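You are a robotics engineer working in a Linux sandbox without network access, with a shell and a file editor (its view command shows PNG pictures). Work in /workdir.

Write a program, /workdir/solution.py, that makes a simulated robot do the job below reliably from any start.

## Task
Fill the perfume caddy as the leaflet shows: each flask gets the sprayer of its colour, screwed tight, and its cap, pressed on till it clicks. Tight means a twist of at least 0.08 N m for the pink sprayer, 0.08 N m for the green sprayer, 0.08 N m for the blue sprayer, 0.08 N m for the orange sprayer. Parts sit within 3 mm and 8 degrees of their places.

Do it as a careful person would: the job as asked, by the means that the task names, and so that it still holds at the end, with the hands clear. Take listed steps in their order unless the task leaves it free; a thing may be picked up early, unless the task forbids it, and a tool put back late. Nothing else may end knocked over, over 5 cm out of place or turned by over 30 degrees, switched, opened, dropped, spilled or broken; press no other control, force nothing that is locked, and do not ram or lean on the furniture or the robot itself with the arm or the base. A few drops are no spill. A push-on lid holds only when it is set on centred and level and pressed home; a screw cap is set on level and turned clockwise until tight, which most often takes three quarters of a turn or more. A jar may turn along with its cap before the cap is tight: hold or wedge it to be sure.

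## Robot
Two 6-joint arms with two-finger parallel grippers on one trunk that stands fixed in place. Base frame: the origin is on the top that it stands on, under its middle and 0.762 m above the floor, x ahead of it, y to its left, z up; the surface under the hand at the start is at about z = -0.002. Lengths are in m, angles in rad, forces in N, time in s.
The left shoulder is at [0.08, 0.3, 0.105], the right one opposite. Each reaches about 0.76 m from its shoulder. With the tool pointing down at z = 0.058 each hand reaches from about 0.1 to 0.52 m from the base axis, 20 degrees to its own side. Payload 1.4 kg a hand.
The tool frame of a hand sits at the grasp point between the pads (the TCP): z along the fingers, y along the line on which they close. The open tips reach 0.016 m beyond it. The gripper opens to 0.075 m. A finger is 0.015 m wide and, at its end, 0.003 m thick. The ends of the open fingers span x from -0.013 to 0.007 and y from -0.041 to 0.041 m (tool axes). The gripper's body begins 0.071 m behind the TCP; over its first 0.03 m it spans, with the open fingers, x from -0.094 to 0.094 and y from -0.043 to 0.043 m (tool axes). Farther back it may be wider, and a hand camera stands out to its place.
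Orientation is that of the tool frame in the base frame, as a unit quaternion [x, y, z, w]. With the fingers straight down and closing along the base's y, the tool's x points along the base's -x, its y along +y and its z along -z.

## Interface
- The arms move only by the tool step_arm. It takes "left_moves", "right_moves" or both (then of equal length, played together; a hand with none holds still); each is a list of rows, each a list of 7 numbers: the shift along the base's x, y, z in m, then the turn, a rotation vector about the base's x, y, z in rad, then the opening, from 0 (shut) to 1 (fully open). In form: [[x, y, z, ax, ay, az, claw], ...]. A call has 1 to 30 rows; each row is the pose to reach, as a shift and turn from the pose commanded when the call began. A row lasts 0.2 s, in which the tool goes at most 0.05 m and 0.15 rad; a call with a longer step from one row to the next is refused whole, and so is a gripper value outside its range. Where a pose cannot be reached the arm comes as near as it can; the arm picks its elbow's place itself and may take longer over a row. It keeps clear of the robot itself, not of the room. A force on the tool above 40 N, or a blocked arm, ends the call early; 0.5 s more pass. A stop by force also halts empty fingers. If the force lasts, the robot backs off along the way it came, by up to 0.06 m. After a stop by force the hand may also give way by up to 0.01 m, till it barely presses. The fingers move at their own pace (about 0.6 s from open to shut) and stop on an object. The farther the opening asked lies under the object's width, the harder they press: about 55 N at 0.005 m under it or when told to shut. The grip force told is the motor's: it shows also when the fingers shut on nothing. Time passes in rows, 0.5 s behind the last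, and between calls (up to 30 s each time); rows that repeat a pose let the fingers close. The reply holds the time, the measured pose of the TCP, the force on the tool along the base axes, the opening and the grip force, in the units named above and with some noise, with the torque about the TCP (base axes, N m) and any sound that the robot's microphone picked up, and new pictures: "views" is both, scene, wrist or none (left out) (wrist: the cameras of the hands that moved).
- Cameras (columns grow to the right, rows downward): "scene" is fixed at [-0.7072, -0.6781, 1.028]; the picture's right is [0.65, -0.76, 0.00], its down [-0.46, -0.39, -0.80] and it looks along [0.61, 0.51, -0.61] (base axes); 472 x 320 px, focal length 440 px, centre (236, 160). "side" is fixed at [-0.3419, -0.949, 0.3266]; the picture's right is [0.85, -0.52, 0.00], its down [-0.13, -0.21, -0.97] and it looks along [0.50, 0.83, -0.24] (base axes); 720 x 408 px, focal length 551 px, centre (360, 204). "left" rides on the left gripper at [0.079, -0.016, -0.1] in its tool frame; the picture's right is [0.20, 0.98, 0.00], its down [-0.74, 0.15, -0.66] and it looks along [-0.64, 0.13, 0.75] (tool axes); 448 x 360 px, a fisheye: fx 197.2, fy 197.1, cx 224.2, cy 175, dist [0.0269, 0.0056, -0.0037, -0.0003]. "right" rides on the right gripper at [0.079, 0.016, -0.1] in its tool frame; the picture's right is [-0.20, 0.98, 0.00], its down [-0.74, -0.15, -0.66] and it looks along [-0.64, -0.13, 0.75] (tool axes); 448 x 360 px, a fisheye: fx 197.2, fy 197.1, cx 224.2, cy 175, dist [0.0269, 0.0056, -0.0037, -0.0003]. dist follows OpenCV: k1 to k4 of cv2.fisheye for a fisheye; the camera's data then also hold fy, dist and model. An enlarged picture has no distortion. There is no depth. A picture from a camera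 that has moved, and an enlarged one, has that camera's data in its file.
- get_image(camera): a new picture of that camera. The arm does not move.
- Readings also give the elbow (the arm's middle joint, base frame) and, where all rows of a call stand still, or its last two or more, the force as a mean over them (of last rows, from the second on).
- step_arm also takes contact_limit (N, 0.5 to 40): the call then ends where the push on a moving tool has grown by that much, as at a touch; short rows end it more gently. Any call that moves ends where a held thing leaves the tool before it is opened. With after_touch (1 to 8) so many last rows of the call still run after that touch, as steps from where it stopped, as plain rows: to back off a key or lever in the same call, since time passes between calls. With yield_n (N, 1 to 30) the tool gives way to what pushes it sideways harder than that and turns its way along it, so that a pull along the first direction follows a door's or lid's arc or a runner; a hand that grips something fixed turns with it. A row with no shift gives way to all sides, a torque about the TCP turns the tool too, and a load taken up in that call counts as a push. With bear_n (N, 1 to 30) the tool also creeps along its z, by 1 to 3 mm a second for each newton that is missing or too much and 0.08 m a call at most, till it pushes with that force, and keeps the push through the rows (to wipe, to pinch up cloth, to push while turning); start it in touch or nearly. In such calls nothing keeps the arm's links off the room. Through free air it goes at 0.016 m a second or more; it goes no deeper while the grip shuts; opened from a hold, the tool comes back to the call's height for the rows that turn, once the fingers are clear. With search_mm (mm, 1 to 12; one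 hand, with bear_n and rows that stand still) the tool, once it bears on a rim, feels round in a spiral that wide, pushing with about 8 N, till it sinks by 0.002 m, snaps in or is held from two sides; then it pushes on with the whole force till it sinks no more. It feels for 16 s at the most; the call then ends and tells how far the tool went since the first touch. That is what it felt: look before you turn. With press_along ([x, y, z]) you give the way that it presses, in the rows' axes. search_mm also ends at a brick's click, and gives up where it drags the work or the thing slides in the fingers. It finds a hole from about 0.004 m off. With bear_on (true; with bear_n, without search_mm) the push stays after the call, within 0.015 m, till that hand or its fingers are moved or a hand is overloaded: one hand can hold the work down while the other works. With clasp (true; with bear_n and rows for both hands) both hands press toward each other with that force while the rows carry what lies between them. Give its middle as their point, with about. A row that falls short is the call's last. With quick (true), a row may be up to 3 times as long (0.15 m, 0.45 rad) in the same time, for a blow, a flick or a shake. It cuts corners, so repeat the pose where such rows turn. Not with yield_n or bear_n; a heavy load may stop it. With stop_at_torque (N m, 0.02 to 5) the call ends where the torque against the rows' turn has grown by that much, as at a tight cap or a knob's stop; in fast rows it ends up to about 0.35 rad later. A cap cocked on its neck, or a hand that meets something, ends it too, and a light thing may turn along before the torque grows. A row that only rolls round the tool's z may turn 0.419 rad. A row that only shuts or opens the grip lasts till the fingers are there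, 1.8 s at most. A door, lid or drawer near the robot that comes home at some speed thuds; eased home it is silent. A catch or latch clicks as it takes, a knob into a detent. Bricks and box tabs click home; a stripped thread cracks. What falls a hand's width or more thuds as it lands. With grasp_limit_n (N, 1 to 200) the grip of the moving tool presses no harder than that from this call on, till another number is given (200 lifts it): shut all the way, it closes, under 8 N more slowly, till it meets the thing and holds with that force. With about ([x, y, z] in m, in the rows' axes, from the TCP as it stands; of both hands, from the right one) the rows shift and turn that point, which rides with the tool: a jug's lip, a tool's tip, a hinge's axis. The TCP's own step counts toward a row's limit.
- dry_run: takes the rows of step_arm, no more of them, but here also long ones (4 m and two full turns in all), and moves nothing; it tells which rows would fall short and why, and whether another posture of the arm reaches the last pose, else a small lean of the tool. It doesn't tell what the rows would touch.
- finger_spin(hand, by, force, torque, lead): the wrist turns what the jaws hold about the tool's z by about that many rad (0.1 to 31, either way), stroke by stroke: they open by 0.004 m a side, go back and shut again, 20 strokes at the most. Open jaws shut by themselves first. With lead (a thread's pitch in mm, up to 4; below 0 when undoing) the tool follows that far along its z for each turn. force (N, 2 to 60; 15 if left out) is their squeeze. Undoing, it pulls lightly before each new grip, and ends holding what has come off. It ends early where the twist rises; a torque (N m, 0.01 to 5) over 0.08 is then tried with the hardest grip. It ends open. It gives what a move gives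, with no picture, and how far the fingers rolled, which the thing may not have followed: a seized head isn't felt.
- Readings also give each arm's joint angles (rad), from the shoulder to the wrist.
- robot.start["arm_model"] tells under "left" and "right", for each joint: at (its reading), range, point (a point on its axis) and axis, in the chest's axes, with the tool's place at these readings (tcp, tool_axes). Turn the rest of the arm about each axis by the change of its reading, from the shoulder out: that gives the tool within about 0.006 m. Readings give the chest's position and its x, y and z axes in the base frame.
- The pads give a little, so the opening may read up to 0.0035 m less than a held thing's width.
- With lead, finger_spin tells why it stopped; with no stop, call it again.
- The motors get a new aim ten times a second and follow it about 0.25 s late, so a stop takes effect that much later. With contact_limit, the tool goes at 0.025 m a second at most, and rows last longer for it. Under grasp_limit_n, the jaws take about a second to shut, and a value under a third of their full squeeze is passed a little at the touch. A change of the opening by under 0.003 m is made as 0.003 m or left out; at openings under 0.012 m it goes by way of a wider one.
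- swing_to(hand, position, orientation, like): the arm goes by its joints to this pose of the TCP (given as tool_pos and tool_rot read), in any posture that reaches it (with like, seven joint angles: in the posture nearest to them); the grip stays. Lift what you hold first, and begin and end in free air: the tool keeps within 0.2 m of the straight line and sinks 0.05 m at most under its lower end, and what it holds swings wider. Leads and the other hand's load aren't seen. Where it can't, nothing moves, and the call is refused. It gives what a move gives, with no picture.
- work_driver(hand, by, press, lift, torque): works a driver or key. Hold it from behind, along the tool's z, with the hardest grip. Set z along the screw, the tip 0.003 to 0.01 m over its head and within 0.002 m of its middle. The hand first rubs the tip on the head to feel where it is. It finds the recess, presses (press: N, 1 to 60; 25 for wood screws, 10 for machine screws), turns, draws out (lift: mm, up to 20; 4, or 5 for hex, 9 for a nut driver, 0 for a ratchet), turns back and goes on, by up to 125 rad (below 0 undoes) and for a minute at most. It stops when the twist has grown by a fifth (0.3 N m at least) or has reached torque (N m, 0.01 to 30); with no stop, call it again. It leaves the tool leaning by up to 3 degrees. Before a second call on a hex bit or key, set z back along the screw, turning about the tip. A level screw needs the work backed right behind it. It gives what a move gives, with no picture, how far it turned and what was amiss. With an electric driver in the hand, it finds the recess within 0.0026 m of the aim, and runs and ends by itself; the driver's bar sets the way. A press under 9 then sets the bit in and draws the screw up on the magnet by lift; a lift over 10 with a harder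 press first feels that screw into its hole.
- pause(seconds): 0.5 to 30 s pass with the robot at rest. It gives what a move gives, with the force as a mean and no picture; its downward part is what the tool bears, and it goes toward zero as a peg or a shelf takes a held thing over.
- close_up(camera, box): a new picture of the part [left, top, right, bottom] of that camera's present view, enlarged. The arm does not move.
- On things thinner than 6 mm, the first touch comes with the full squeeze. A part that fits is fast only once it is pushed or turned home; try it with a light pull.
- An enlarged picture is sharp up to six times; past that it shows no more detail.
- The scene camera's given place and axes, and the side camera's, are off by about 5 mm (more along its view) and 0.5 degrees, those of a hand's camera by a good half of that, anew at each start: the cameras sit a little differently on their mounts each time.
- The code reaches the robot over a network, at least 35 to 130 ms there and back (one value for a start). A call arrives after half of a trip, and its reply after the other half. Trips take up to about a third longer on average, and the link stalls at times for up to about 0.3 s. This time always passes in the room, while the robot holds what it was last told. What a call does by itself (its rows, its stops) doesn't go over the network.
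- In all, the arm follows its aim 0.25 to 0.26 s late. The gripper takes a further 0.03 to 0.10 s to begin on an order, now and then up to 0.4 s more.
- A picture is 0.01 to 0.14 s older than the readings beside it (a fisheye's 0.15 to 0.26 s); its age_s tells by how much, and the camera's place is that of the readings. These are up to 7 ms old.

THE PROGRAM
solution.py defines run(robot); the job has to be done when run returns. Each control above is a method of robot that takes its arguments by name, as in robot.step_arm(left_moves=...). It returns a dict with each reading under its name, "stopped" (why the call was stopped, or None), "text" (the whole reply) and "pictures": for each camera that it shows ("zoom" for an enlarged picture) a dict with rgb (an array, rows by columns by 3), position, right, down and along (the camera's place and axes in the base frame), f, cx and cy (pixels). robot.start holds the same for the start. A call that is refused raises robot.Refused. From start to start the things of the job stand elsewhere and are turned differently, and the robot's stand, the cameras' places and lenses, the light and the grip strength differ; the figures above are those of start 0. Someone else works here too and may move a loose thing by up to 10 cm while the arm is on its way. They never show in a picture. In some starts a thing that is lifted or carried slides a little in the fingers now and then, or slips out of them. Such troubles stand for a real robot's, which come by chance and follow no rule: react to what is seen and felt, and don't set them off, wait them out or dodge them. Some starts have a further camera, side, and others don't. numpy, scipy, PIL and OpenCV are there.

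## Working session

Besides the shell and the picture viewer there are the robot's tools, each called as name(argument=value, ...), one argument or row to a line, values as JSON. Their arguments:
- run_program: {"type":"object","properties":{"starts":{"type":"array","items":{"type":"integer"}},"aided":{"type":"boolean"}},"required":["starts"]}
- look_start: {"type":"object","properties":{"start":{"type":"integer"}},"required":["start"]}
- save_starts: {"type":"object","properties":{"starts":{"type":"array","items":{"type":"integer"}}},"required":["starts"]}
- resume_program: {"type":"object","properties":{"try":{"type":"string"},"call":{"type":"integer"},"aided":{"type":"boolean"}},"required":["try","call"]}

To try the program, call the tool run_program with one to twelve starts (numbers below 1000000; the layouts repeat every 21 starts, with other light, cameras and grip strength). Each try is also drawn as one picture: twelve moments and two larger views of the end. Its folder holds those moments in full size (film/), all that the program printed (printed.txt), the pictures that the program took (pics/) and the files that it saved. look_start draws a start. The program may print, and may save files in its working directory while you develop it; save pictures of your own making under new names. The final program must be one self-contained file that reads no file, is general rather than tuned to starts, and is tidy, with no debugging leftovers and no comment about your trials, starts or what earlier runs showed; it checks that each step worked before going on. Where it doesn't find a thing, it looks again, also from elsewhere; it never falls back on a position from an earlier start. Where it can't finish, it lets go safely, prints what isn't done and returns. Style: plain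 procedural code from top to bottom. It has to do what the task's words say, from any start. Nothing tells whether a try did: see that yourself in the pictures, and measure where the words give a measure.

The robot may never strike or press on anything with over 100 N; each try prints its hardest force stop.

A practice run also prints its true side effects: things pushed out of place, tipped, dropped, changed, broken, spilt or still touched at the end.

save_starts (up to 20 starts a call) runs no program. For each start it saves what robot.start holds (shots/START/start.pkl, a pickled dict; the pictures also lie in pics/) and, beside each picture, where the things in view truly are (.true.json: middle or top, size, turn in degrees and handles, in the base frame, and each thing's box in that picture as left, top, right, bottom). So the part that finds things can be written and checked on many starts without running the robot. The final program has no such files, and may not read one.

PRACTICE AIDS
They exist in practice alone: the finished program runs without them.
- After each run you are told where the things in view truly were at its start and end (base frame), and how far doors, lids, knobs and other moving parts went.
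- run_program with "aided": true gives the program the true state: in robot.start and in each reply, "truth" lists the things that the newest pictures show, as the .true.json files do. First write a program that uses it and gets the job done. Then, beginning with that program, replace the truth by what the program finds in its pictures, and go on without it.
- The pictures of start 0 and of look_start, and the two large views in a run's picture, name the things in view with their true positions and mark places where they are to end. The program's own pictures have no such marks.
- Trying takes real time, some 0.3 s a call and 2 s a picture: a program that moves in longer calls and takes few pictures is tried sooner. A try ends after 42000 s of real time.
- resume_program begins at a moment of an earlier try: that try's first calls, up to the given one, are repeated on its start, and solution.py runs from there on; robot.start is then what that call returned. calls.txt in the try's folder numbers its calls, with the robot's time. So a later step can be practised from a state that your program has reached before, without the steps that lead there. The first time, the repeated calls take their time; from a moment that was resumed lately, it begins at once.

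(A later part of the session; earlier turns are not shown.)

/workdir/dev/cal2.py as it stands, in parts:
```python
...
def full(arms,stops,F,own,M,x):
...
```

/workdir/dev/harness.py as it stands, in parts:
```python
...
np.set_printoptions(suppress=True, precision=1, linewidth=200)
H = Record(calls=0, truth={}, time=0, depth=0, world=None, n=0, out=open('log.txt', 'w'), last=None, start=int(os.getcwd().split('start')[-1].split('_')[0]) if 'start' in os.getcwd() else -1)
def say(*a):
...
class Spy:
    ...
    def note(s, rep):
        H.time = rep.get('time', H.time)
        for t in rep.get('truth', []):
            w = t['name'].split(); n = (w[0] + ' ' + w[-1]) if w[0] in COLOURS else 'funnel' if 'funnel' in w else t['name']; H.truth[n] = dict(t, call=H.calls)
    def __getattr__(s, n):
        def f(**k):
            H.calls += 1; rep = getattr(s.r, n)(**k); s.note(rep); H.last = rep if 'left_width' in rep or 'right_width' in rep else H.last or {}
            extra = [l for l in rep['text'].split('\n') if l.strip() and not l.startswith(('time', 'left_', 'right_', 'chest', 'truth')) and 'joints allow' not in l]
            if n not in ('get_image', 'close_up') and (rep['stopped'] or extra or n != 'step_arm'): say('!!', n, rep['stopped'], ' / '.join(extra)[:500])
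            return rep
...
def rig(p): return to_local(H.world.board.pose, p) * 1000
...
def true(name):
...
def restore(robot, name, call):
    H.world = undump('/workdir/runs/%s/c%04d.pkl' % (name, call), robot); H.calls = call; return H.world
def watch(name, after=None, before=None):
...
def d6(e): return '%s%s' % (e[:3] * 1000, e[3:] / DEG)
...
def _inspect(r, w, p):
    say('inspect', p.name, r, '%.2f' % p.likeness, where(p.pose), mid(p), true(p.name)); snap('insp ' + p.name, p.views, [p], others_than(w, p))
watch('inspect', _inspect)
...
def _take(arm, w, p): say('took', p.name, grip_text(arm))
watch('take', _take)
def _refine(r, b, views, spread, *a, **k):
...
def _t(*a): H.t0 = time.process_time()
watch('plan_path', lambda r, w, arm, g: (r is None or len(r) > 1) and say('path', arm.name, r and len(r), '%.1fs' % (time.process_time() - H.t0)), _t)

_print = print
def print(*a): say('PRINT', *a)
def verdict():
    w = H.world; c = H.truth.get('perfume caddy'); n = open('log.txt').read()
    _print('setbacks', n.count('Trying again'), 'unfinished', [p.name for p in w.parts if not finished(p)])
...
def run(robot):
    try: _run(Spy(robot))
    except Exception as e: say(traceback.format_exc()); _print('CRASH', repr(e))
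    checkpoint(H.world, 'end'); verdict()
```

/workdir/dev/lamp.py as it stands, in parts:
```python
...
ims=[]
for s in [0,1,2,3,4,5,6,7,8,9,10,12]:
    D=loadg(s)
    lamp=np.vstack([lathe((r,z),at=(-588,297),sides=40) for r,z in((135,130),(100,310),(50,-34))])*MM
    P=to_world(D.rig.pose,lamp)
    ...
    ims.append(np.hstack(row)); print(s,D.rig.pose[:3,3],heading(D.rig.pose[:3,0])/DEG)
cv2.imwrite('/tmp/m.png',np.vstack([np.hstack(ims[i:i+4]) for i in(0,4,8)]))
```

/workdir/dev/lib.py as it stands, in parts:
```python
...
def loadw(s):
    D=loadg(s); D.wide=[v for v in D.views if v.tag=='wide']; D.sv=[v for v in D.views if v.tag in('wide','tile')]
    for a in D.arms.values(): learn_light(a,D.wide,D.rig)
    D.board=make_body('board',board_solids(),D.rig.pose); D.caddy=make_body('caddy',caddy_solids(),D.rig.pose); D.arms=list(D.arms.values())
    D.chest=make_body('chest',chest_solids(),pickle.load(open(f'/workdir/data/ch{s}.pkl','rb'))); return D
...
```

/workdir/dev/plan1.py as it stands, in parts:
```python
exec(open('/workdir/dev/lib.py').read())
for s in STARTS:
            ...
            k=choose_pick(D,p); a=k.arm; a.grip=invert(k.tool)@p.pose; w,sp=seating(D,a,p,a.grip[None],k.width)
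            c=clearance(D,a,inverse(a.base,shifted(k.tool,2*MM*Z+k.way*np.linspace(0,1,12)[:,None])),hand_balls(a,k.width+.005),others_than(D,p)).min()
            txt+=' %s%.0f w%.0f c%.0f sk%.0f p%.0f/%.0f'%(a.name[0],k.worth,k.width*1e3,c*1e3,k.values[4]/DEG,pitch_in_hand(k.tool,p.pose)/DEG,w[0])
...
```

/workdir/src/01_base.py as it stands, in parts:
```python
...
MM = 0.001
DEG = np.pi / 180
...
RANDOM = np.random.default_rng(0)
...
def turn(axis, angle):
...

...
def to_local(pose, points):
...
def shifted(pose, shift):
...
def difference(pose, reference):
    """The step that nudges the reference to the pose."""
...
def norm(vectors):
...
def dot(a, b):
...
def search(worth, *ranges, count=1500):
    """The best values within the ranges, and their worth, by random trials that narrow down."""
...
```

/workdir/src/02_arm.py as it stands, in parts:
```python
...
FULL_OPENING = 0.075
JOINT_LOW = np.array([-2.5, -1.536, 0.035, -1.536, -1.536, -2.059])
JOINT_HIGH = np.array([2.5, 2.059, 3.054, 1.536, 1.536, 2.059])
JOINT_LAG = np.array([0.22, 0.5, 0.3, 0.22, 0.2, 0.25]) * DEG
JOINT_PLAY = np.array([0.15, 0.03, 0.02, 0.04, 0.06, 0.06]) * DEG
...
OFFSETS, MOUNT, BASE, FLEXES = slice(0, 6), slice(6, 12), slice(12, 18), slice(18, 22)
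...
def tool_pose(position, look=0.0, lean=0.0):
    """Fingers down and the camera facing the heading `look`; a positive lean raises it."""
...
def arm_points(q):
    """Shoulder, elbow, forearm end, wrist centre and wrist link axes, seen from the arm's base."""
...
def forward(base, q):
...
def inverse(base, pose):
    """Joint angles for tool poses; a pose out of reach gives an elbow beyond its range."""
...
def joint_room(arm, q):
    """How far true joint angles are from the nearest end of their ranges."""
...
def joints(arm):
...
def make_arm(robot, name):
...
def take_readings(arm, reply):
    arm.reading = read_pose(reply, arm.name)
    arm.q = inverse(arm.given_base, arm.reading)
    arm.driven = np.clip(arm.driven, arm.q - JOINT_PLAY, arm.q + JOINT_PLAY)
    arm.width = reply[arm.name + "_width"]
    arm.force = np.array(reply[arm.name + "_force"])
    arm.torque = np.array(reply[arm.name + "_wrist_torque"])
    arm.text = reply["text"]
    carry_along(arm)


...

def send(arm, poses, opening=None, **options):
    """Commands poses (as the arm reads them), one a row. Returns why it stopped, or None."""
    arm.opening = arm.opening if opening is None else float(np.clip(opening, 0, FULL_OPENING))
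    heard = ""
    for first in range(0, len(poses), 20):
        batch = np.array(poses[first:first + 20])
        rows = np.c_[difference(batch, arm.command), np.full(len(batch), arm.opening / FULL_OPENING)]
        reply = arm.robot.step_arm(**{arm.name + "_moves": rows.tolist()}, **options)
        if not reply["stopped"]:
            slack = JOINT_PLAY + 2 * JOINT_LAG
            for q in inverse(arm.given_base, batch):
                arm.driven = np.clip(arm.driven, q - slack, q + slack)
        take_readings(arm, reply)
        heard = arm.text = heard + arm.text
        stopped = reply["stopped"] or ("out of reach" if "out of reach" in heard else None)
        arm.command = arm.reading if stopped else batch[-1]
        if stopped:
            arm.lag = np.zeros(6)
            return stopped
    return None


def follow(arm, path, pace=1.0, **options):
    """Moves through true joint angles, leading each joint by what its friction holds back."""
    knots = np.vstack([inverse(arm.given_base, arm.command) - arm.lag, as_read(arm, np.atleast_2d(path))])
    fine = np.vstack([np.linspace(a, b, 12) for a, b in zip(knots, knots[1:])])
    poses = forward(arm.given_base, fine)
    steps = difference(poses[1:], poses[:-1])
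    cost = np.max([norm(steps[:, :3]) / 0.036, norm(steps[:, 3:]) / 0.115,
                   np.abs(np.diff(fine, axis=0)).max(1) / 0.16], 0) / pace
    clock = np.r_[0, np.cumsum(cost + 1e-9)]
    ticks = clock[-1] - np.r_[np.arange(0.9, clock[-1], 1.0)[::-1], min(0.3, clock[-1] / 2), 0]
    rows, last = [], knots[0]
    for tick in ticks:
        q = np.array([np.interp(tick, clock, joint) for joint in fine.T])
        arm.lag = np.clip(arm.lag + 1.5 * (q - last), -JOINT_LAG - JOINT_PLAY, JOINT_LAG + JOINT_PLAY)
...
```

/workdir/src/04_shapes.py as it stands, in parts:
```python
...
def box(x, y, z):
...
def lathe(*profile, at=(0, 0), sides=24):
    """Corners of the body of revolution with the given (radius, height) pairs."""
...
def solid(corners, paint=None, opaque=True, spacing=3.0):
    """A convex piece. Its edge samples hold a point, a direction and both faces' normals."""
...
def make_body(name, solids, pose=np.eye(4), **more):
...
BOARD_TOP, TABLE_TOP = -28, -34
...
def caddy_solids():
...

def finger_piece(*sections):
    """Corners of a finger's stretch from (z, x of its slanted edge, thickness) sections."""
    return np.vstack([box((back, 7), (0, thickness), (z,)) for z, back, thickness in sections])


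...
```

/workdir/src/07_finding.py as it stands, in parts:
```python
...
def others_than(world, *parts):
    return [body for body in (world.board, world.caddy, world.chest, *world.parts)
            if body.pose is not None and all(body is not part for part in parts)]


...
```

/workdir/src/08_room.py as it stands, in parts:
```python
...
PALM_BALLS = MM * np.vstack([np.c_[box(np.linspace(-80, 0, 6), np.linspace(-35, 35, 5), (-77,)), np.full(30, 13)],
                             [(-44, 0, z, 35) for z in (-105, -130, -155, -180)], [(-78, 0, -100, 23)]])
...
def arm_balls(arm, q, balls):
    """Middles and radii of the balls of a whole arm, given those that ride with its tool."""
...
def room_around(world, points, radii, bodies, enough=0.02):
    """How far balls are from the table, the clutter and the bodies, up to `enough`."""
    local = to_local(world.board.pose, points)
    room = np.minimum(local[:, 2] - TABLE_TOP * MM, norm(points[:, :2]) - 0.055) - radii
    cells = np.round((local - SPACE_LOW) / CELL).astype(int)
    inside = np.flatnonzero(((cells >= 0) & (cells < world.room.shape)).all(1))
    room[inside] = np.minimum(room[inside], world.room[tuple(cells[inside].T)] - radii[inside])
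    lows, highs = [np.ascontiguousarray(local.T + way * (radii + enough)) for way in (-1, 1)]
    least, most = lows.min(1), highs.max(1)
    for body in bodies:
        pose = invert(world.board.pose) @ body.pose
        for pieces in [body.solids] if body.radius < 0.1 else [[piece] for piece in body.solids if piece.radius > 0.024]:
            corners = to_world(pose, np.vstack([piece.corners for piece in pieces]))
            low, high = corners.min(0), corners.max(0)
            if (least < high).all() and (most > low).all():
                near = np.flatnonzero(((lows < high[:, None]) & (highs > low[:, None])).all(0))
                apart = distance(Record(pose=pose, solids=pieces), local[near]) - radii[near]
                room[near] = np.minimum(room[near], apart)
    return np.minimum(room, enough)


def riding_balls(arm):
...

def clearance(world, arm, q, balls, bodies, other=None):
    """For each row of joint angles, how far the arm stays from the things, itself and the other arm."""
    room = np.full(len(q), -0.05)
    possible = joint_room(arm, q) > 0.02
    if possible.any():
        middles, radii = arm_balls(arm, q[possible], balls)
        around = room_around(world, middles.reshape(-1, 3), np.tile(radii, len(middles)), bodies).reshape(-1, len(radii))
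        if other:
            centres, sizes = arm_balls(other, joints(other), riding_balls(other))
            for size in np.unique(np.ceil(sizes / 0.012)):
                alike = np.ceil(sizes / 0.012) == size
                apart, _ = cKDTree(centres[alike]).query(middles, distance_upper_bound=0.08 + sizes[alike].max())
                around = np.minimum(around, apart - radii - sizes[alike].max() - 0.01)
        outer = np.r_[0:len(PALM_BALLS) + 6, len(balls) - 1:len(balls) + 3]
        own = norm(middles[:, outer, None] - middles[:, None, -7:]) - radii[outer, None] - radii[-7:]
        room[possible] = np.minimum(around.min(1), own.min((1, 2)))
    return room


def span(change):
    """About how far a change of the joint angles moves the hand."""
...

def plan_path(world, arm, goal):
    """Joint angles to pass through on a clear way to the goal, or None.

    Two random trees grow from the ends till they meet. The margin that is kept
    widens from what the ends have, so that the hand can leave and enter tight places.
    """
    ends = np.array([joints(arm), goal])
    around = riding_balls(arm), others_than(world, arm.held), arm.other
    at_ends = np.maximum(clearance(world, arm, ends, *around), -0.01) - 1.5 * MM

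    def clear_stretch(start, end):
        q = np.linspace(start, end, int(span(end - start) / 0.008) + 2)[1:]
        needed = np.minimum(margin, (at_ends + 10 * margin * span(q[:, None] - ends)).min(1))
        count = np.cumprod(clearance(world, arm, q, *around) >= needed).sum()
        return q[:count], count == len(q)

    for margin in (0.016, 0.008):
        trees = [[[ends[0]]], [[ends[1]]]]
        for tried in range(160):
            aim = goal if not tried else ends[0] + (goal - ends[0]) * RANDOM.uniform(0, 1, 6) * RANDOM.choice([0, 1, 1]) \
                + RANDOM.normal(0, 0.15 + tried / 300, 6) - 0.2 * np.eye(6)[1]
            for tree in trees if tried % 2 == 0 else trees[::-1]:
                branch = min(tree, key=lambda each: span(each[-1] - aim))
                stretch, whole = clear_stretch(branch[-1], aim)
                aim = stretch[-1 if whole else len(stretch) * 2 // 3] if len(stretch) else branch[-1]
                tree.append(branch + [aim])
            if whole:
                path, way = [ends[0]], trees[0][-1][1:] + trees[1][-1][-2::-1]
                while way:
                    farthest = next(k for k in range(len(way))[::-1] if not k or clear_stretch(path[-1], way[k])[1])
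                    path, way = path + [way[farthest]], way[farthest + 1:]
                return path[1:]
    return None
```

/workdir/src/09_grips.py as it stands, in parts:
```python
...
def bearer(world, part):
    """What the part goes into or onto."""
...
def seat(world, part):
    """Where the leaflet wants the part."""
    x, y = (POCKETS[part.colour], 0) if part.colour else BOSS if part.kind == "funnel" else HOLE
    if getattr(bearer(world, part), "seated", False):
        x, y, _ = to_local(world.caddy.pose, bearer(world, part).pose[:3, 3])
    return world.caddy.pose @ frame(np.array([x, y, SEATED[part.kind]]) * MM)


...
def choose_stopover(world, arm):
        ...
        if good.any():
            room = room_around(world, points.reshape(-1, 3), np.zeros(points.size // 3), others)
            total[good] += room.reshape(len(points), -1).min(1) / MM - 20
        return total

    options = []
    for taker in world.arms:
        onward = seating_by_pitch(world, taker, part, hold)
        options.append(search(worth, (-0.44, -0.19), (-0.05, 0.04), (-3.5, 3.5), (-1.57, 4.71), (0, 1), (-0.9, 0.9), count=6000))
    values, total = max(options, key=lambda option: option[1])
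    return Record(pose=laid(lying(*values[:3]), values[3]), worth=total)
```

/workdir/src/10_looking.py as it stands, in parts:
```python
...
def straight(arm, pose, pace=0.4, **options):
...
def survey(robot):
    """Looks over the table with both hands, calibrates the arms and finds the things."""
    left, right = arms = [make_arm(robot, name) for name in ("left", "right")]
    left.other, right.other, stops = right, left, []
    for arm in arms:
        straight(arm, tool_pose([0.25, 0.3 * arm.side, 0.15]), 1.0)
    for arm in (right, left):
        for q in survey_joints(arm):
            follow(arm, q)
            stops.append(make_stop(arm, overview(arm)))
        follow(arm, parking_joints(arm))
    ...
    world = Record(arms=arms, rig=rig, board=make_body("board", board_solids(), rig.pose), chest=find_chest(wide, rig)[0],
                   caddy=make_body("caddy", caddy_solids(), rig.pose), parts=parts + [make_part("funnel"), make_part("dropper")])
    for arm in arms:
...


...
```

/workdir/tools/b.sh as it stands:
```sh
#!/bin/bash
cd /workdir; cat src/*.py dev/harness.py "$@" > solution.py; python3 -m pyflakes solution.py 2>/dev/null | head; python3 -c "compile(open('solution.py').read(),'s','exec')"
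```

View /tmp/m.png

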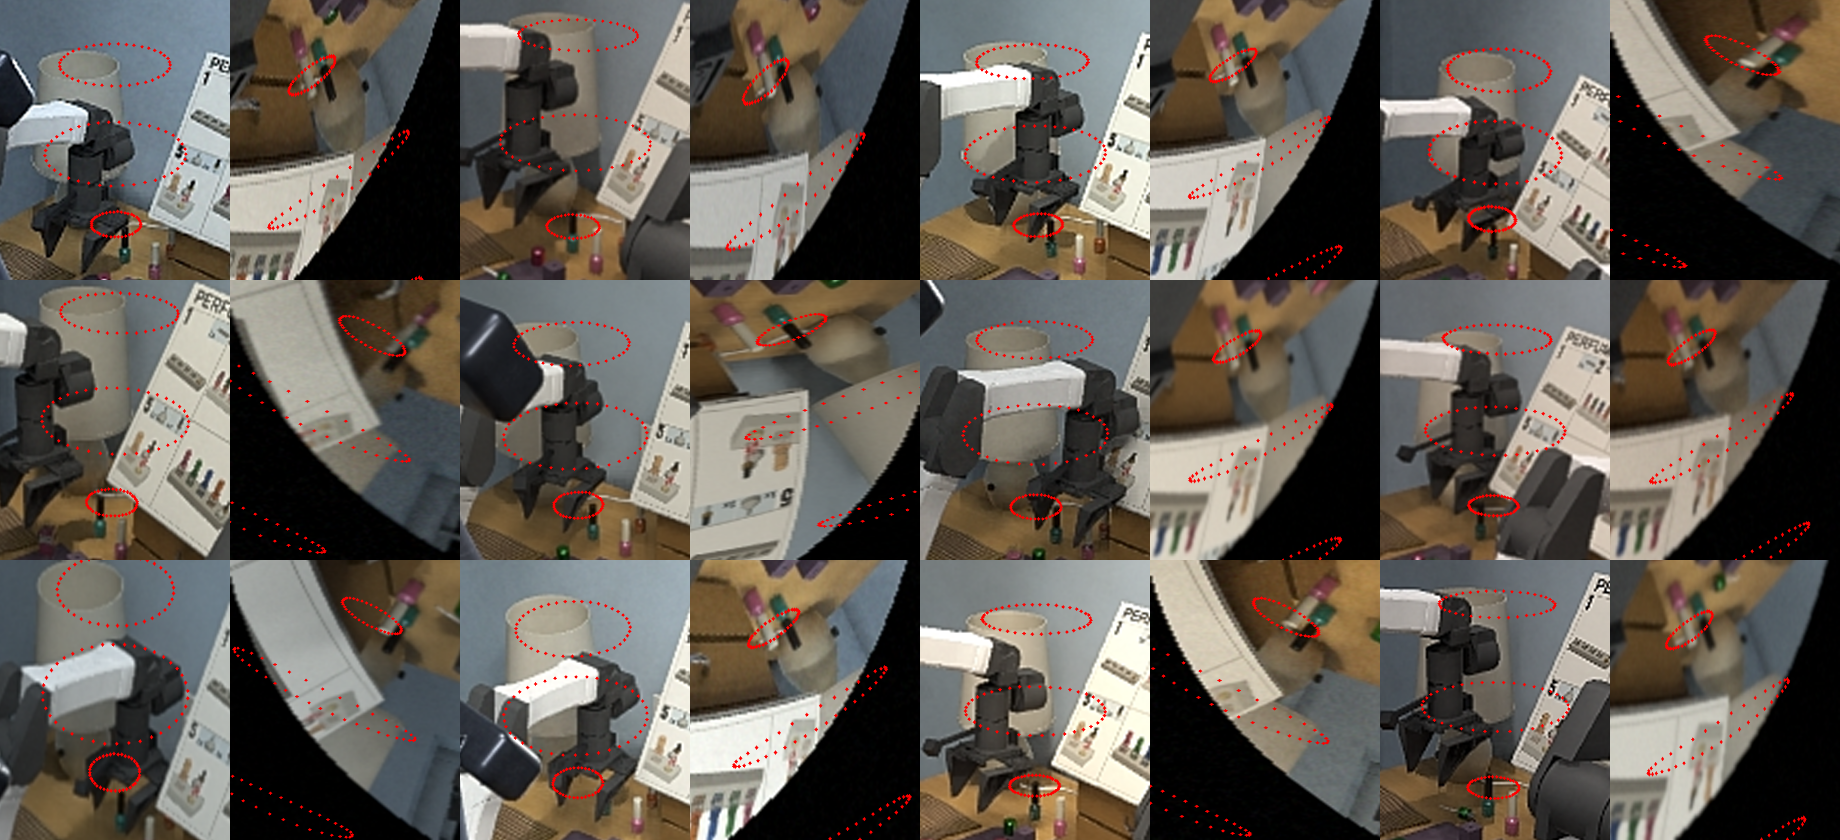

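```bash
cd /workdir && sed -i 's/at=(-588,297)/at=(-612,240)/; s/((135,130),(100,310),(50,-34))/((92,130),(72,310),(45,-34))/; s/for s in \[0,1,2,3,4,5,6,7,8,9,10,12\]/for s in [1,4,5,6,8,10,13,14]/; s/for i in(0,4,8)/for i in(0,4)/' dev/lamp.py && python3 dev/lamp.py >/dev/null
```

```text
(no output)
```

View /tmp/m.png

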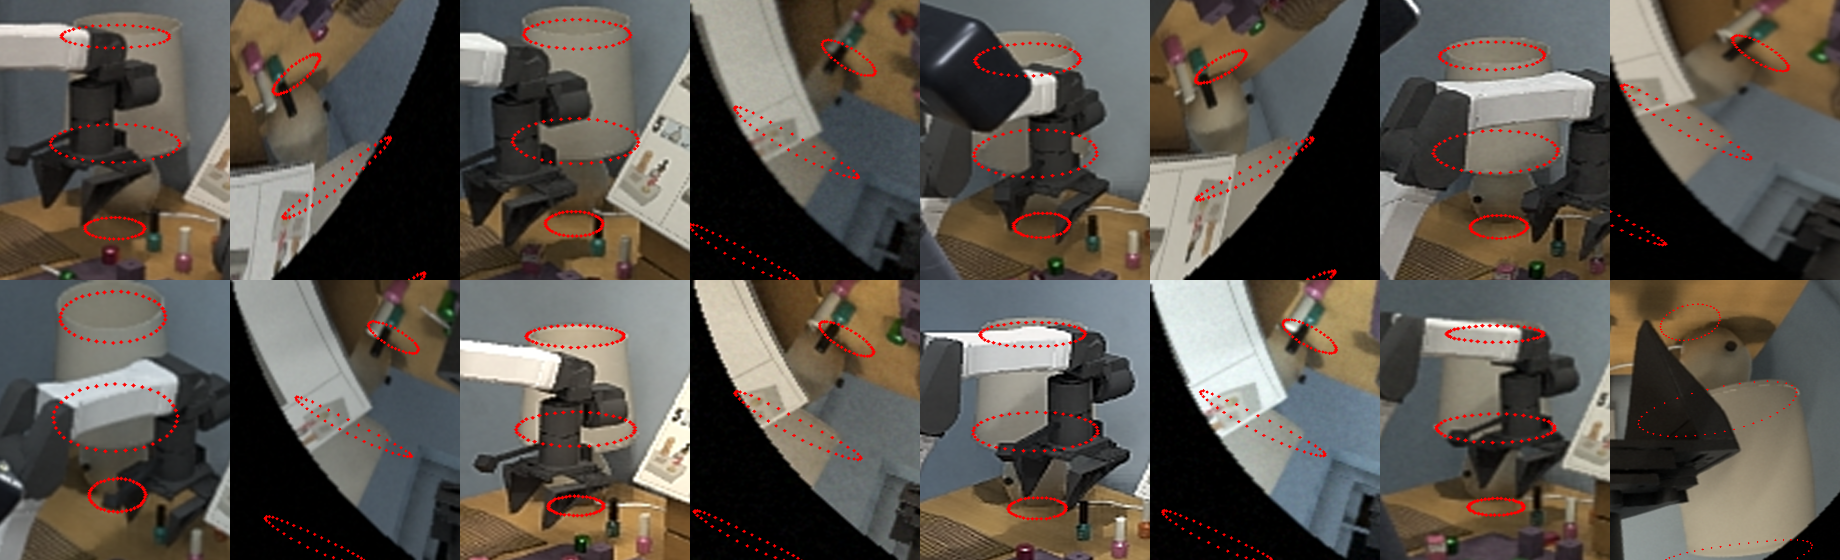

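```bash
cd /workdir && for s in 2 6 9 15 12; do echo == $s; grep '!!' runs/016_start$s/log.txt | grep -v "torque grew" | sed -E 's/ +/ /g' | cut -c1-420 | head -5; done
```

```text
== 2
2103 3139.3 !! step_arm None right hand out of reach, approached as far as the arm can: row 13 (row 13: the arm would meet the other arm; short by 0.004 m and 0.0 rad)
3236 5097.5 !! step_arm None right hand out of reach, approached as far as the arm can: row 5 (row 5: the arm would meet the other arm; short by 0.004 m and 0.0 rad)
== 6
1447 2004.5 !! step_arm stopped in row 7 (right hand): the held thing left the tool; the commanded pose is now the measured one stopped in row 7 (right hand): the held thing left the tool; the commanded pose is now the measured one
1496 2065.1 !! step_arm stopped in row 5 (right hand): the held thing left the tool; the commanded pose is now the measured one stopped in row 5 (right hand): the held thing left the tool; the commanded pose is now the measured one
1547 2131.7 !! step_arm stopped in row 5 (right hand): the held thing left the tool; the commanded pose is now the measured one stopped in row 5 (right hand): the held thing left the tool; the commanded pose is now the measured one
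2141 2743.0 !! step_arm None the left forearm leant on something, up to 6 N
2145 2746.7 !! step_arm None the left forearm leant on something, up to 4 N
== 9
 353 478.2 !! step_arm None left hand out of reach, approached as far as the arm can: row 11 (row 11: the arm can't take that pose from this posture; short by 0.01 m and 0.052 rad)
 489 692.4 !! step_arm None the left forearm leant on something, up to 8 N
 709 959.8 !! step_arm None right hand out of reach, approached as far as the arm can: row 7 (row 7: the arm would meet the other arm; short by 0.004 m and 0.0 rad)
 711 966.5 !! step_arm None right hand out of reach, approached as far as the arm can: row 4 (row 4: the arm can't take that pose from this posture; short by 0.012 m and 0.017 rad)
1256 1811.9 !! step_arm None right hand out of reach, approached as far as the arm can: row 3 (row 3: the arm would meet the other arm; short by 0.003 m and 0.0 rad)
== 15
4122 6262.7 !! step_arm None right hand out of reach, approached as far as the arm can: row 4 (row 4: the arm would meet the robot's body; short by 0.006 m and 0.0 rad)
4123 6263.4 !! step_arm None right hand out of reach, approached as far as the arm can: row 1 (row 1: the arm would meet the robot's body; short by 0.004 m and 0.0 rad)
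4147 6306.3 !! step_arm None right hand out of reach, approached as far as the arm can: row 6 (row 6: the arm would meet the robot's body; short by 0.004 m and 0.0 rad)
== 12
```

```bash
cd /workdir && cat > dev/e8.py <<'E'
def run(robot):
    robot=Spy(robot); a=make_arm(robot,'right')
    def show(tag,r=None): _print(tag,d6(difference(a.reading,a.command)),r and [l for l in r['text'].split('\n') if l.strip() and not l.startswith(('time','left_','right_','chest','truth'))])
    straight(a,tool_pose([.25,-.3,.12]),1); show('moved')
    rows=[[0,0,z,0,0,0,1] for z in(.03,.06,.09)]
    r=robot.dry_run(right_moves=rows); _print(list(r.keys()),r['text'][:300])
    r=robot.step_arm(right_moves=rows); take_readings(a,r); show('up',r)
    r=robot.step_arm(right_moves=[[0,0,-z,0,0,0,1] for z in(.03,.06)]); take_readings(a,r); show('down60',r)
    for dz in (0,0,.004):
        a.command=shifted(a.reading,dz*Z); t=r['time']
        r=robot.swing_to(hand='right',position=a.command[:3,3].tolist(),orientation=Rotation.from_matrix(a.command[:3,:3]).as_quat().tolist(),like=[*r['right_joint angles']]+[0]*(7-len(r['right_joint angles']))); take_readings(a,r); show('swing %.1f'%(r['time']-t),r)
    for d in (X,-X,Y,-Y,Z,-Z):
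        send(a,[shifted(a.command,.015*d)]*2); show(str(d))
E
tools/b.sh dev/e8.py
```

```text
(no output)
```

run_program(
  starts=[0],
  aided=true,
)

```text
start 0: the program ran to its end; ended at 12 s after 13 calls; force stops 0; side effects: none; picture: runs/017_start0/film.png
truly, at the start (base frame, m): pink scent flask middle [0.311, 0.293, 0.038], turned 40.0 degrees; green scent flask middle [0.28, 0.167, 0.038], turned -23.0 degrees; blue scent flask middle [0.432, -0.437, 0.038], turned -158.0 degrees; orange scent flask middle [0.262, -0.395, 0.038], turned -132.0 degrees; little funnel middle [0.457, -0.231, 0.019], turned 124.0 degrees; dropper middle [0.278, -0.338, 0.03], turned -47.0 degrees; pink sprayer middle [0.262, 0.29, 0.014], turned -156.0 degrees; pink flask cap middle [0.406, 0.298, 0.017], turned 74.0 degrees; green sprayer middle [0.239, 0.214, 0.014], turned -109.0 degrees; green flask cap middle [0.431, 0.239, 0.017], turned -92.0 degrees; blue sprayer middle [0.395, -0.09, 0.014], turned 123.0 degrees; blue flask cap middle [0.318, -0.383, 0.017], turned -69.0 degrees; orange sprayer middle [0.373, -0.046, 0.014], turned -178.0 degrees; orange flask cap middle [0.254, -0.454, 0.017], turned -147.0 degrees; lipstick stand middle [0.55, -0.256, 0.013], turned 91.0 degrees; perfume caddy middle [0.299, -0.155, 0.021], turned -89.0 degrees
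truly, at the end (base frame, m): pink scent flask middle [0.311, 0.293, 0.038], turned 40.0 degrees; green scent flask middle [0.28, 0.167, 0.038], turned -23.0 degrees; blue scent flask middle [0.432, -0.437, 0.038], turned -158.0 degrees; orange scent flask middle [0.262, -0.395, 0.038], turned -132.0 degrees; little funnel middle [0.457, -0.231, 0.019], turned 124.0 degrees; dropper middle [0.278, -0.338, 0.03], turned -47.0 degrees; pink sprayer middle [0.262, 0.29, 0.014], turned -156.0 degrees; pink flask cap middle [0.406, 0.298, 0.017], turned 74.0 degrees; green sprayer middle [0.239, 0.214, 0.014], turned -109.0 degrees; green flask cap middle [0.431, 0.239, 0.017], turned -92.0 degrees; blue sprayer middle [0.395, -0.09, 0.014], turned 123.0 degrees; blue flask cap middle [0.318, -0.383, 0.017], turned -69.0 degrees; orange sprayer middle [0.373, -0.046, 0.014], turned -178.0 degrees; orange flask cap middle [0.254, -0.454, 0.017], turned -147.0 degrees; perfume caddy middle [0.299, -0.155, 0.021], turned -89.0 degrees; nail polish cap middle [0.497, 0.252, 0.043], turned -92.0 degrees
moved [1.5 1.5 0.6][ 0.1 -0.4 -0.1] None
['stopped', 'text', 'right hand would fall short', 'truth', 'pictures'] right hand would fall short: row 2, 3 (row 2: joint 4 at its end (1 is at the shoulder); short by 0.005 m and 0.0 rad; no clear posture reaches the last pose from here; it does with the tool turned by [0.0, -0.262, 0.0] rad about the base axes)
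up [-2.5 -0.5 54.4][ 0.1  0.  -0.2] ['right hand out of reach, approached as far as the arm can: row 2 (row 2: joint 4 at its end (1 is at the shoulder); short by 0.004 m and 0.0 rad)', "right joints allow a turn about the tool's z of: [0.873, -0.698]"]
down60 [ 1.   0.4 -4.1][ 0.1  0.  -0.2] ["right joints allow a turn about the tool's z of: [2.269, -2.269]"]
swing 0.8 [-0.3 -0.1  0. ][ 0.1  0.2 -0. ] []
swing 0.8 [0.1 0.  0. ][-0.1 -0.1 -0.1] []
swing 0.8 [-1.7 -0.1 -2.4][ 0.   0.5 -0. ] []
[1. 0. 0.] [-3.1 -0.3  0.1][ 0.   0.1 -0. ] None
[-1. -0. -0.] [ 2.  -0.2  0.5][-0.  -0.2  0.1] None
[0. 1. 0.] [ 1.6 -0.4  0.5][ 0.1 -0.2  0.1] None
[-0. -1. -0.] [2.  1.5 0.6][-0.  -0.2  0.1] None
[0. 0. 1.] [-0.5  0.9 -1.1][0.  0.3 0.1] None
[-0. -0. -1.] [-0.8  0.4 -0.4][0.  0.2 0.1] None
```

```bash
cd /workdir
cat > /tmp/ed.py <<'E'
import sys
def sub(f,a,b,n=1):
    p='/workdir/'+(f if '/' in f else [x for x in __import__('glob').glob('src/*.py',root_dir='/workdir') if x.startswith('src/'+f)][0]); s=open(p).read()
    if s.count(a)!=n: print('!! COUNT',s.count(a),f,a[:70]); return
    open(p,'w').write(s.replace(a,b))
def func(f,name,new):
    import re
    p='/workdir/'+[x for x in __import__('glob').glob('src/*.py',root_dir='/workdir') if x.startswith('src/'+f)][0]; s=open(p).read()
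    m=re.search(r'^def %s\(.*?(?=^\S|\Z)'%name,s[:],re.S|re.M)
    m=re.compile(r'^def %s\(.*?\n(?=\n\n\S|\Z)'%name,re.S|re.M).search(s)
    if not m: print('!! NO FUNC',name); return
    new=new.strip('\n')
    open(p,'w').write(s[:m.start()]+new+'\n'+s[m.end():] if new else s[:m.start()-2]+s[m.end():])
E
cp /tmp/ed.py tools/ed.py
python3 - <<'E'
exec(open('/workdir/tools/ed.py').read())
sub('09','x, y, _ = to_local(world.caddy.pose, bearer(world, part).pose[:3, 3])','x, y, _ = to_local(world.caddy.pose, bearer(world, part).pose[:3, 3]) / MM')
func('02','send','''
def send(arm, poses, opening=None, **options):
    """Commands poses (as the arm reads them), one a row. Returns why it stopped, or None."""
    arm.opening = arm.opening if opening is None else float(np.clip(opening, 0, FULL_OPENING))
    told = ""
    for first in range(0, len(poses), 20):
        batch = np.array(poses[first:first + 20])
        rows = np.c_[difference(batch, arm.command), np.full(len(batch), arm.opening / FULL_OPENING)]
        reply = arm.robot.step_arm(**{arm.name + "_moves": rows.tolist()}, **options)
        if not reply["stopped"]:
            slack = JOINT_PLAY + 2 * JOINT_LAG
            for q in inverse(arm.given_base, batch):
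                arm.driven = np.clip(arm.driven, q - slack, q + slack)
        take_readings(arm, reply)
        told = arm.text = told + arm.text
        arm.command = arm.reading if reply["stopped"] else batch[-1]
        if "out of reach" in told:
            hold_here(arm)
        trouble = reply["stopped"] or next((words for words in ("out of reach", "leant on something") if words in told), None)
        if trouble:
            arm.lag = np.zeros(6)
            return trouble
    return None


def hold_here(arm):
    """Makes the pose that is read the commanded one, so that later rows start from a known place."""
    try:
        take_readings(arm, arm.robot.swing_to(hand=arm.name, position=arm.reading[:3, 3].tolist(),
                                              orientation=Rotation.from_matrix(arm.reading[:3, :3]).as_quat().tolist()))
        arm.command = arm.reading
    except arm.robot.Refused:
        if np.abs(inverse(arm.given_base, arm.command) - arm.q).max() > DEG:
            arm.command = arm.reading
''')
sub('02','''    try:
        take_readings(arm, arm.robot.swing_to(hand=arm.name, position=arm.reading[:3, 3].tolist(),
                                              orientation=Rotation.from_matrix(arm.reading[:3, :3]).as_quat().tolist()))
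        arm.command = arm.reading''','''    try:
        arm.robot.swing_to(hand=arm.name, position=arm.reading[:3, 3].tolist(), like=arm.posture,
                           orientation=Rotation.from_matrix(arm.reading[:3, :3]).as_quat().tolist())
        arm.command = arm.reading''')
sub('02','''    arm.text = reply["text"]
''','''    arm.posture, arm.text, arm.time = list(reply[arm.name + "_joint angles"]), reply["text"], reply["time"]
''')
sub('04','''def finger_piece(''','''def shunned_solids():
    """Room beyond the board's far corners for things too tall or too clear for the survey to show."""
    return [solid(corners, opaque=False, spacing=0) for corners in (
        lathe((70, TABLE_TOP), (115, 100), (105, 360), at=(-618, 245), sides=12), box((80, 135), (190, 310), (TABLE_TOP, 2)))]


def finger_piece(''')
sub('07','(world.board, world.caddy, world.chest, *world.parts)','(world.board, world.caddy, world.chest, world.shunned, *world.parts)')
sub('10','''                   caddy=make_body("caddy", caddy_solids(), rig.pose), parts''','''                   shunned=make_body("shunned", shunned_solids(), rig.pose),
                   caddy=make_body("caddy", caddy_solids(), rig.pose), parts''')
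sub('dev/lib.py',"D.arms=list(D.arms.values())","D.arms=list(D.arms.values()); D.shunned=make_body('shunned',shunned_solids(),D.rig.pose); D.arms[0].other,D.arms[1].other=D.arms[::-1]")
sub('08','norm(points[:, :2]) - 0.055','norm(points[:, :2]) - 0.07')
func('08','clearance','''
def clearance(world, arm, q, balls, bodies, other=None):
    """For each row of joint angles, how far the arm stays from the things, itself and the other arm."""
    room = np.full(len(q), -0.05)
    possible = joint_room(arm, q) > -0.1
    if possible.any():
        middles, radii = arm_balls(arm, q[possible], balls)
        around = room_around(world, middles.reshape(-1, 3), np.tile(radii, len(middles)), bodies).reshape(-1, len(radii))
        if other:
            centres, sizes = arm_balls(other, joints(other), riding_balls(other))
            for size in np.unique(np.ceil(sizes / 0.012)):
                alike = np.ceil(sizes / 0.012) == size
                apart, _ = cKDTree(centres[alike]).query(middles, distance_upper_bound=0.1 + sizes[alike].max())
                around = np.minimum(around, apart - radii - sizes[alike].max() - 0.025)
        outer = np.r_[0:len(PALM_BALLS) + 6, len(balls) - 1:len(balls) + 3]
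        own = norm(middles[:, outer, None] - middles[:, None, -7:]) - radii[outer, None] - radii[-7:]
        room[possible] = np.min([around.min(1), own.min((1, 2)), ease(q[possible])], 0)
    return room
''')
sub('08','def clearance(','''def ease(q):
    """How far the arm is from an awkward posture: stretched, drawn over its base, or with the hand high or upturned."""
    pose, wrist = forward(np.eye(4), q), arm_points(q)[3]
    out = dot(wrist, turn(Z, q[:, 0])[..., 0])
    return np.min([0.2 * (q[:, 2] - 0.4), out - 0.06, 0.17 - pose[:, 2, 3], -0.1 * pose[:, 2, 2]], 0)


def clearance(''')
func('08','plan_path','''
def plan_path(world, arm, goal):
    """Joint angles to pass through on a clear way to the goal, or None.

    Two random trees grow from the ends till they meet, and the way found is pulled taut. The margin
    that is kept widens from what the ends have, so that the hand can leave and enter tight places.
    """
    ends = np.array([joints(arm), goal])
    around = riding_balls(arm), others_than(world, arm.held), arm.other
    at_ends = clearance(world, arm, ends, *around) - 1.5 * MM
    low, high = JOINT_LOW + arm.calibration[OFFSETS] + 0.06, JOINT_HIGH + arm.calibration[OFFSETS] - 0.06

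    def clear_stretch(start, end):
        q = np.linspace(start, end, int(span(end - start) / 0.008) + 2)[1:]
        needed = np.minimum(margin, (at_ends + 10 * margin * span(q[:, None] - ends)).min(1))
        count = np.cumprod(clearance(world, arm, q, *around) >= needed).sum()
        return q[:count], count == len(q)

    def taut(way):
        path = way[:1]
        while len(way) > 1:
            way = way[next(k for k in range(len(way))[::-1] if k == 1 or clear_stretch(way[0], way[k])[1]):]
            path.append(way[0])
        for k in 16 * list(range(1, len(path) - 1)):
            before, after = path[k - 1], path[k + 1]
            nearer = path[k] + (before + (after - before) * RANDOM.uniform() - path[k]) * RANDOM.uniform(0, 1, 6) ** 2
            if span(nearer - [before, after]).sum() < span(path[k] - [before, after]).sum() \\
                    and clear_stretch(before, nearer)[1] and clear_stretch(nearer, after)[1]:
                path[k] = nearer
        return path

    for margin in (0.019, 0.012, 0.006):
        trees = [[[ends[0]]], [[ends[1]]]]
        for tried in range(200):
            aim = ends[0] + (goal - ends[0]) * np.clip(RANDOM.uniform(-0.5, 1.5) + RANDOM.normal(0, 0.2, 6), 0, 1)
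            aim = np.clip(aim + RANDOM.normal(0, 0.15 + tried / 400, 6) - 0.2 * np.eye(6)[1], low, high) if tried else goal
            for tree in trees if tried % 2 == 0 else trees[::-1]:
                branch = min(tree, key=lambda each: span(each[-1] - aim))
                stretch, whole = clear_stretch(branch[-1], aim)
                aim = stretch[-1 if whole else len(stretch) * 2 // 3] if len(stretch) else branch[-1]
                tree.append(branch + [aim])
            if whole:
                return taut(taut(trees[0][-1] + trees[1][-1][-2::-1]))[1:]
    return None
''')
sub('09','(-0.44, -0.19), (-0.05, 0.04), (-3.5, 3.5), (-1.57, 4.71), (0, 1), (-0.9, 0.9), count=6000','(-0.46, 0.28), (-0.06, 0.07), (-3.5, 3.5), (-1.57, 4.71), (0, 1), (-0.9, 0.9), count=12000')
sub('dev/harness.py','''H.truth[n] = dict(t, call=H.calls)''','''old = H.truth.get(n); H.truth[n] = dict(t, call=H.calls)
            if old and H.world and n != H.part and (norm(np.subtract(old['centre'], t['centre'])) > .0025 or abs(old['tilt'] - t['tilt']) > 8): say('MOVED', n, 'since', old['call'], rig(np.array(old['centre']) - H.world.bias), 'tilt', old['tilt'], '->', true(n))
            elif old and not H.world and norm(np.subtract(old['centre'], t['centre'])) > .004: say('MOVED in survey', n, old['centre'], t['centre'])''')
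sub('dev/harness.py',"H = Record(calls=0,","class Abort(BaseException): pass\nH = Record(part=None, setbacks=0, most=8, calls=0,")
sub('dev/harness.py',"            H.calls += 1;","            if H.calls > 2600 or H.time > 3600: raise Abort('too long')\n            H.calls += 1;")
sub('dev/harness.py',"def print(*a): say('PRINT', *a)","""def print(*a):
    say('PRINT', *a); H.setbacks += 'Trying again' in str(a[0])
    if H.setbacks > H.most: raise Abort('setbacks')""")
sub('dev/harness.py',"    except Exception as e: say(traceback.format_exc()); _print('CRASH', repr(e))","    except Abort as e: say('ABORT', e); _print('ABORT', e)\n    except Exception as e: say('CRASH', repr(e), [(f.name, f.lineno) for f in traceback.extract_tb(e.__traceback__) if f.name != 'g']); _print('CRASH', repr(e))")
sub('dev/harness.py',"watch('take', _take)","watch('take', _take, lambda w, p: setattr(H, 'part', p.name))")
sub('dev/harness.py',"    say('inspect', p.name, r,","    H.part = None\n    say('inspect', p.name, r,")
E
tools/b.sh; cat tools/par.sh; time ST="[5,12]" python3 dev/plan1.py
```

```text
#!/bin/bash
export OMP_NUM_THREADS=1 OPENBLAS_NUM_THREADS=1
ST=[0,1,2,3,4,5,6,7,8,9] python3 "$@" > /tmp/o1 2>&1 &
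ST=[10,11,12,13,14,15,16,18,19] python3 "$@" > /tmp/o2 2>&1; wait; cat /tmp/o1 /tmp/o2
5 42s pink s l-17 w22 c6 sk-0 p-123/-143 >-6 r-6 w22 c5 sk1 p42/-2 | green s l-19 w22 c5 sk-2 p53/-40 >-7 r-6 w22 c5 sk0 p38/-1 | blue s r-25 w22 c-4 sk-1 p61/-4 | orange s r-15 w22 c1 sk1 p60/-4 | orange cap r-15 w25 c8 sk-0 p-97/-118 >-4 r-5 w25 c7 sk-0 p51/-2
12 34s pink s l-21 w3 c10 sk-0 p-160/-155 >-76 r-6 w22 c6 sk-0 p42/-2 | green s l-20 w22 c2 sk-1 p-99/-114 >-7 r-6 w22 c6 sk-0 p47/-2 | blue cap r-15 w25 c8 sk-0 p-102/-131 >-4 r-5 w25 c7 sk-0 p55/-3
real	1m18.280s
user	2m29.919s
sys	0m1.484s
```

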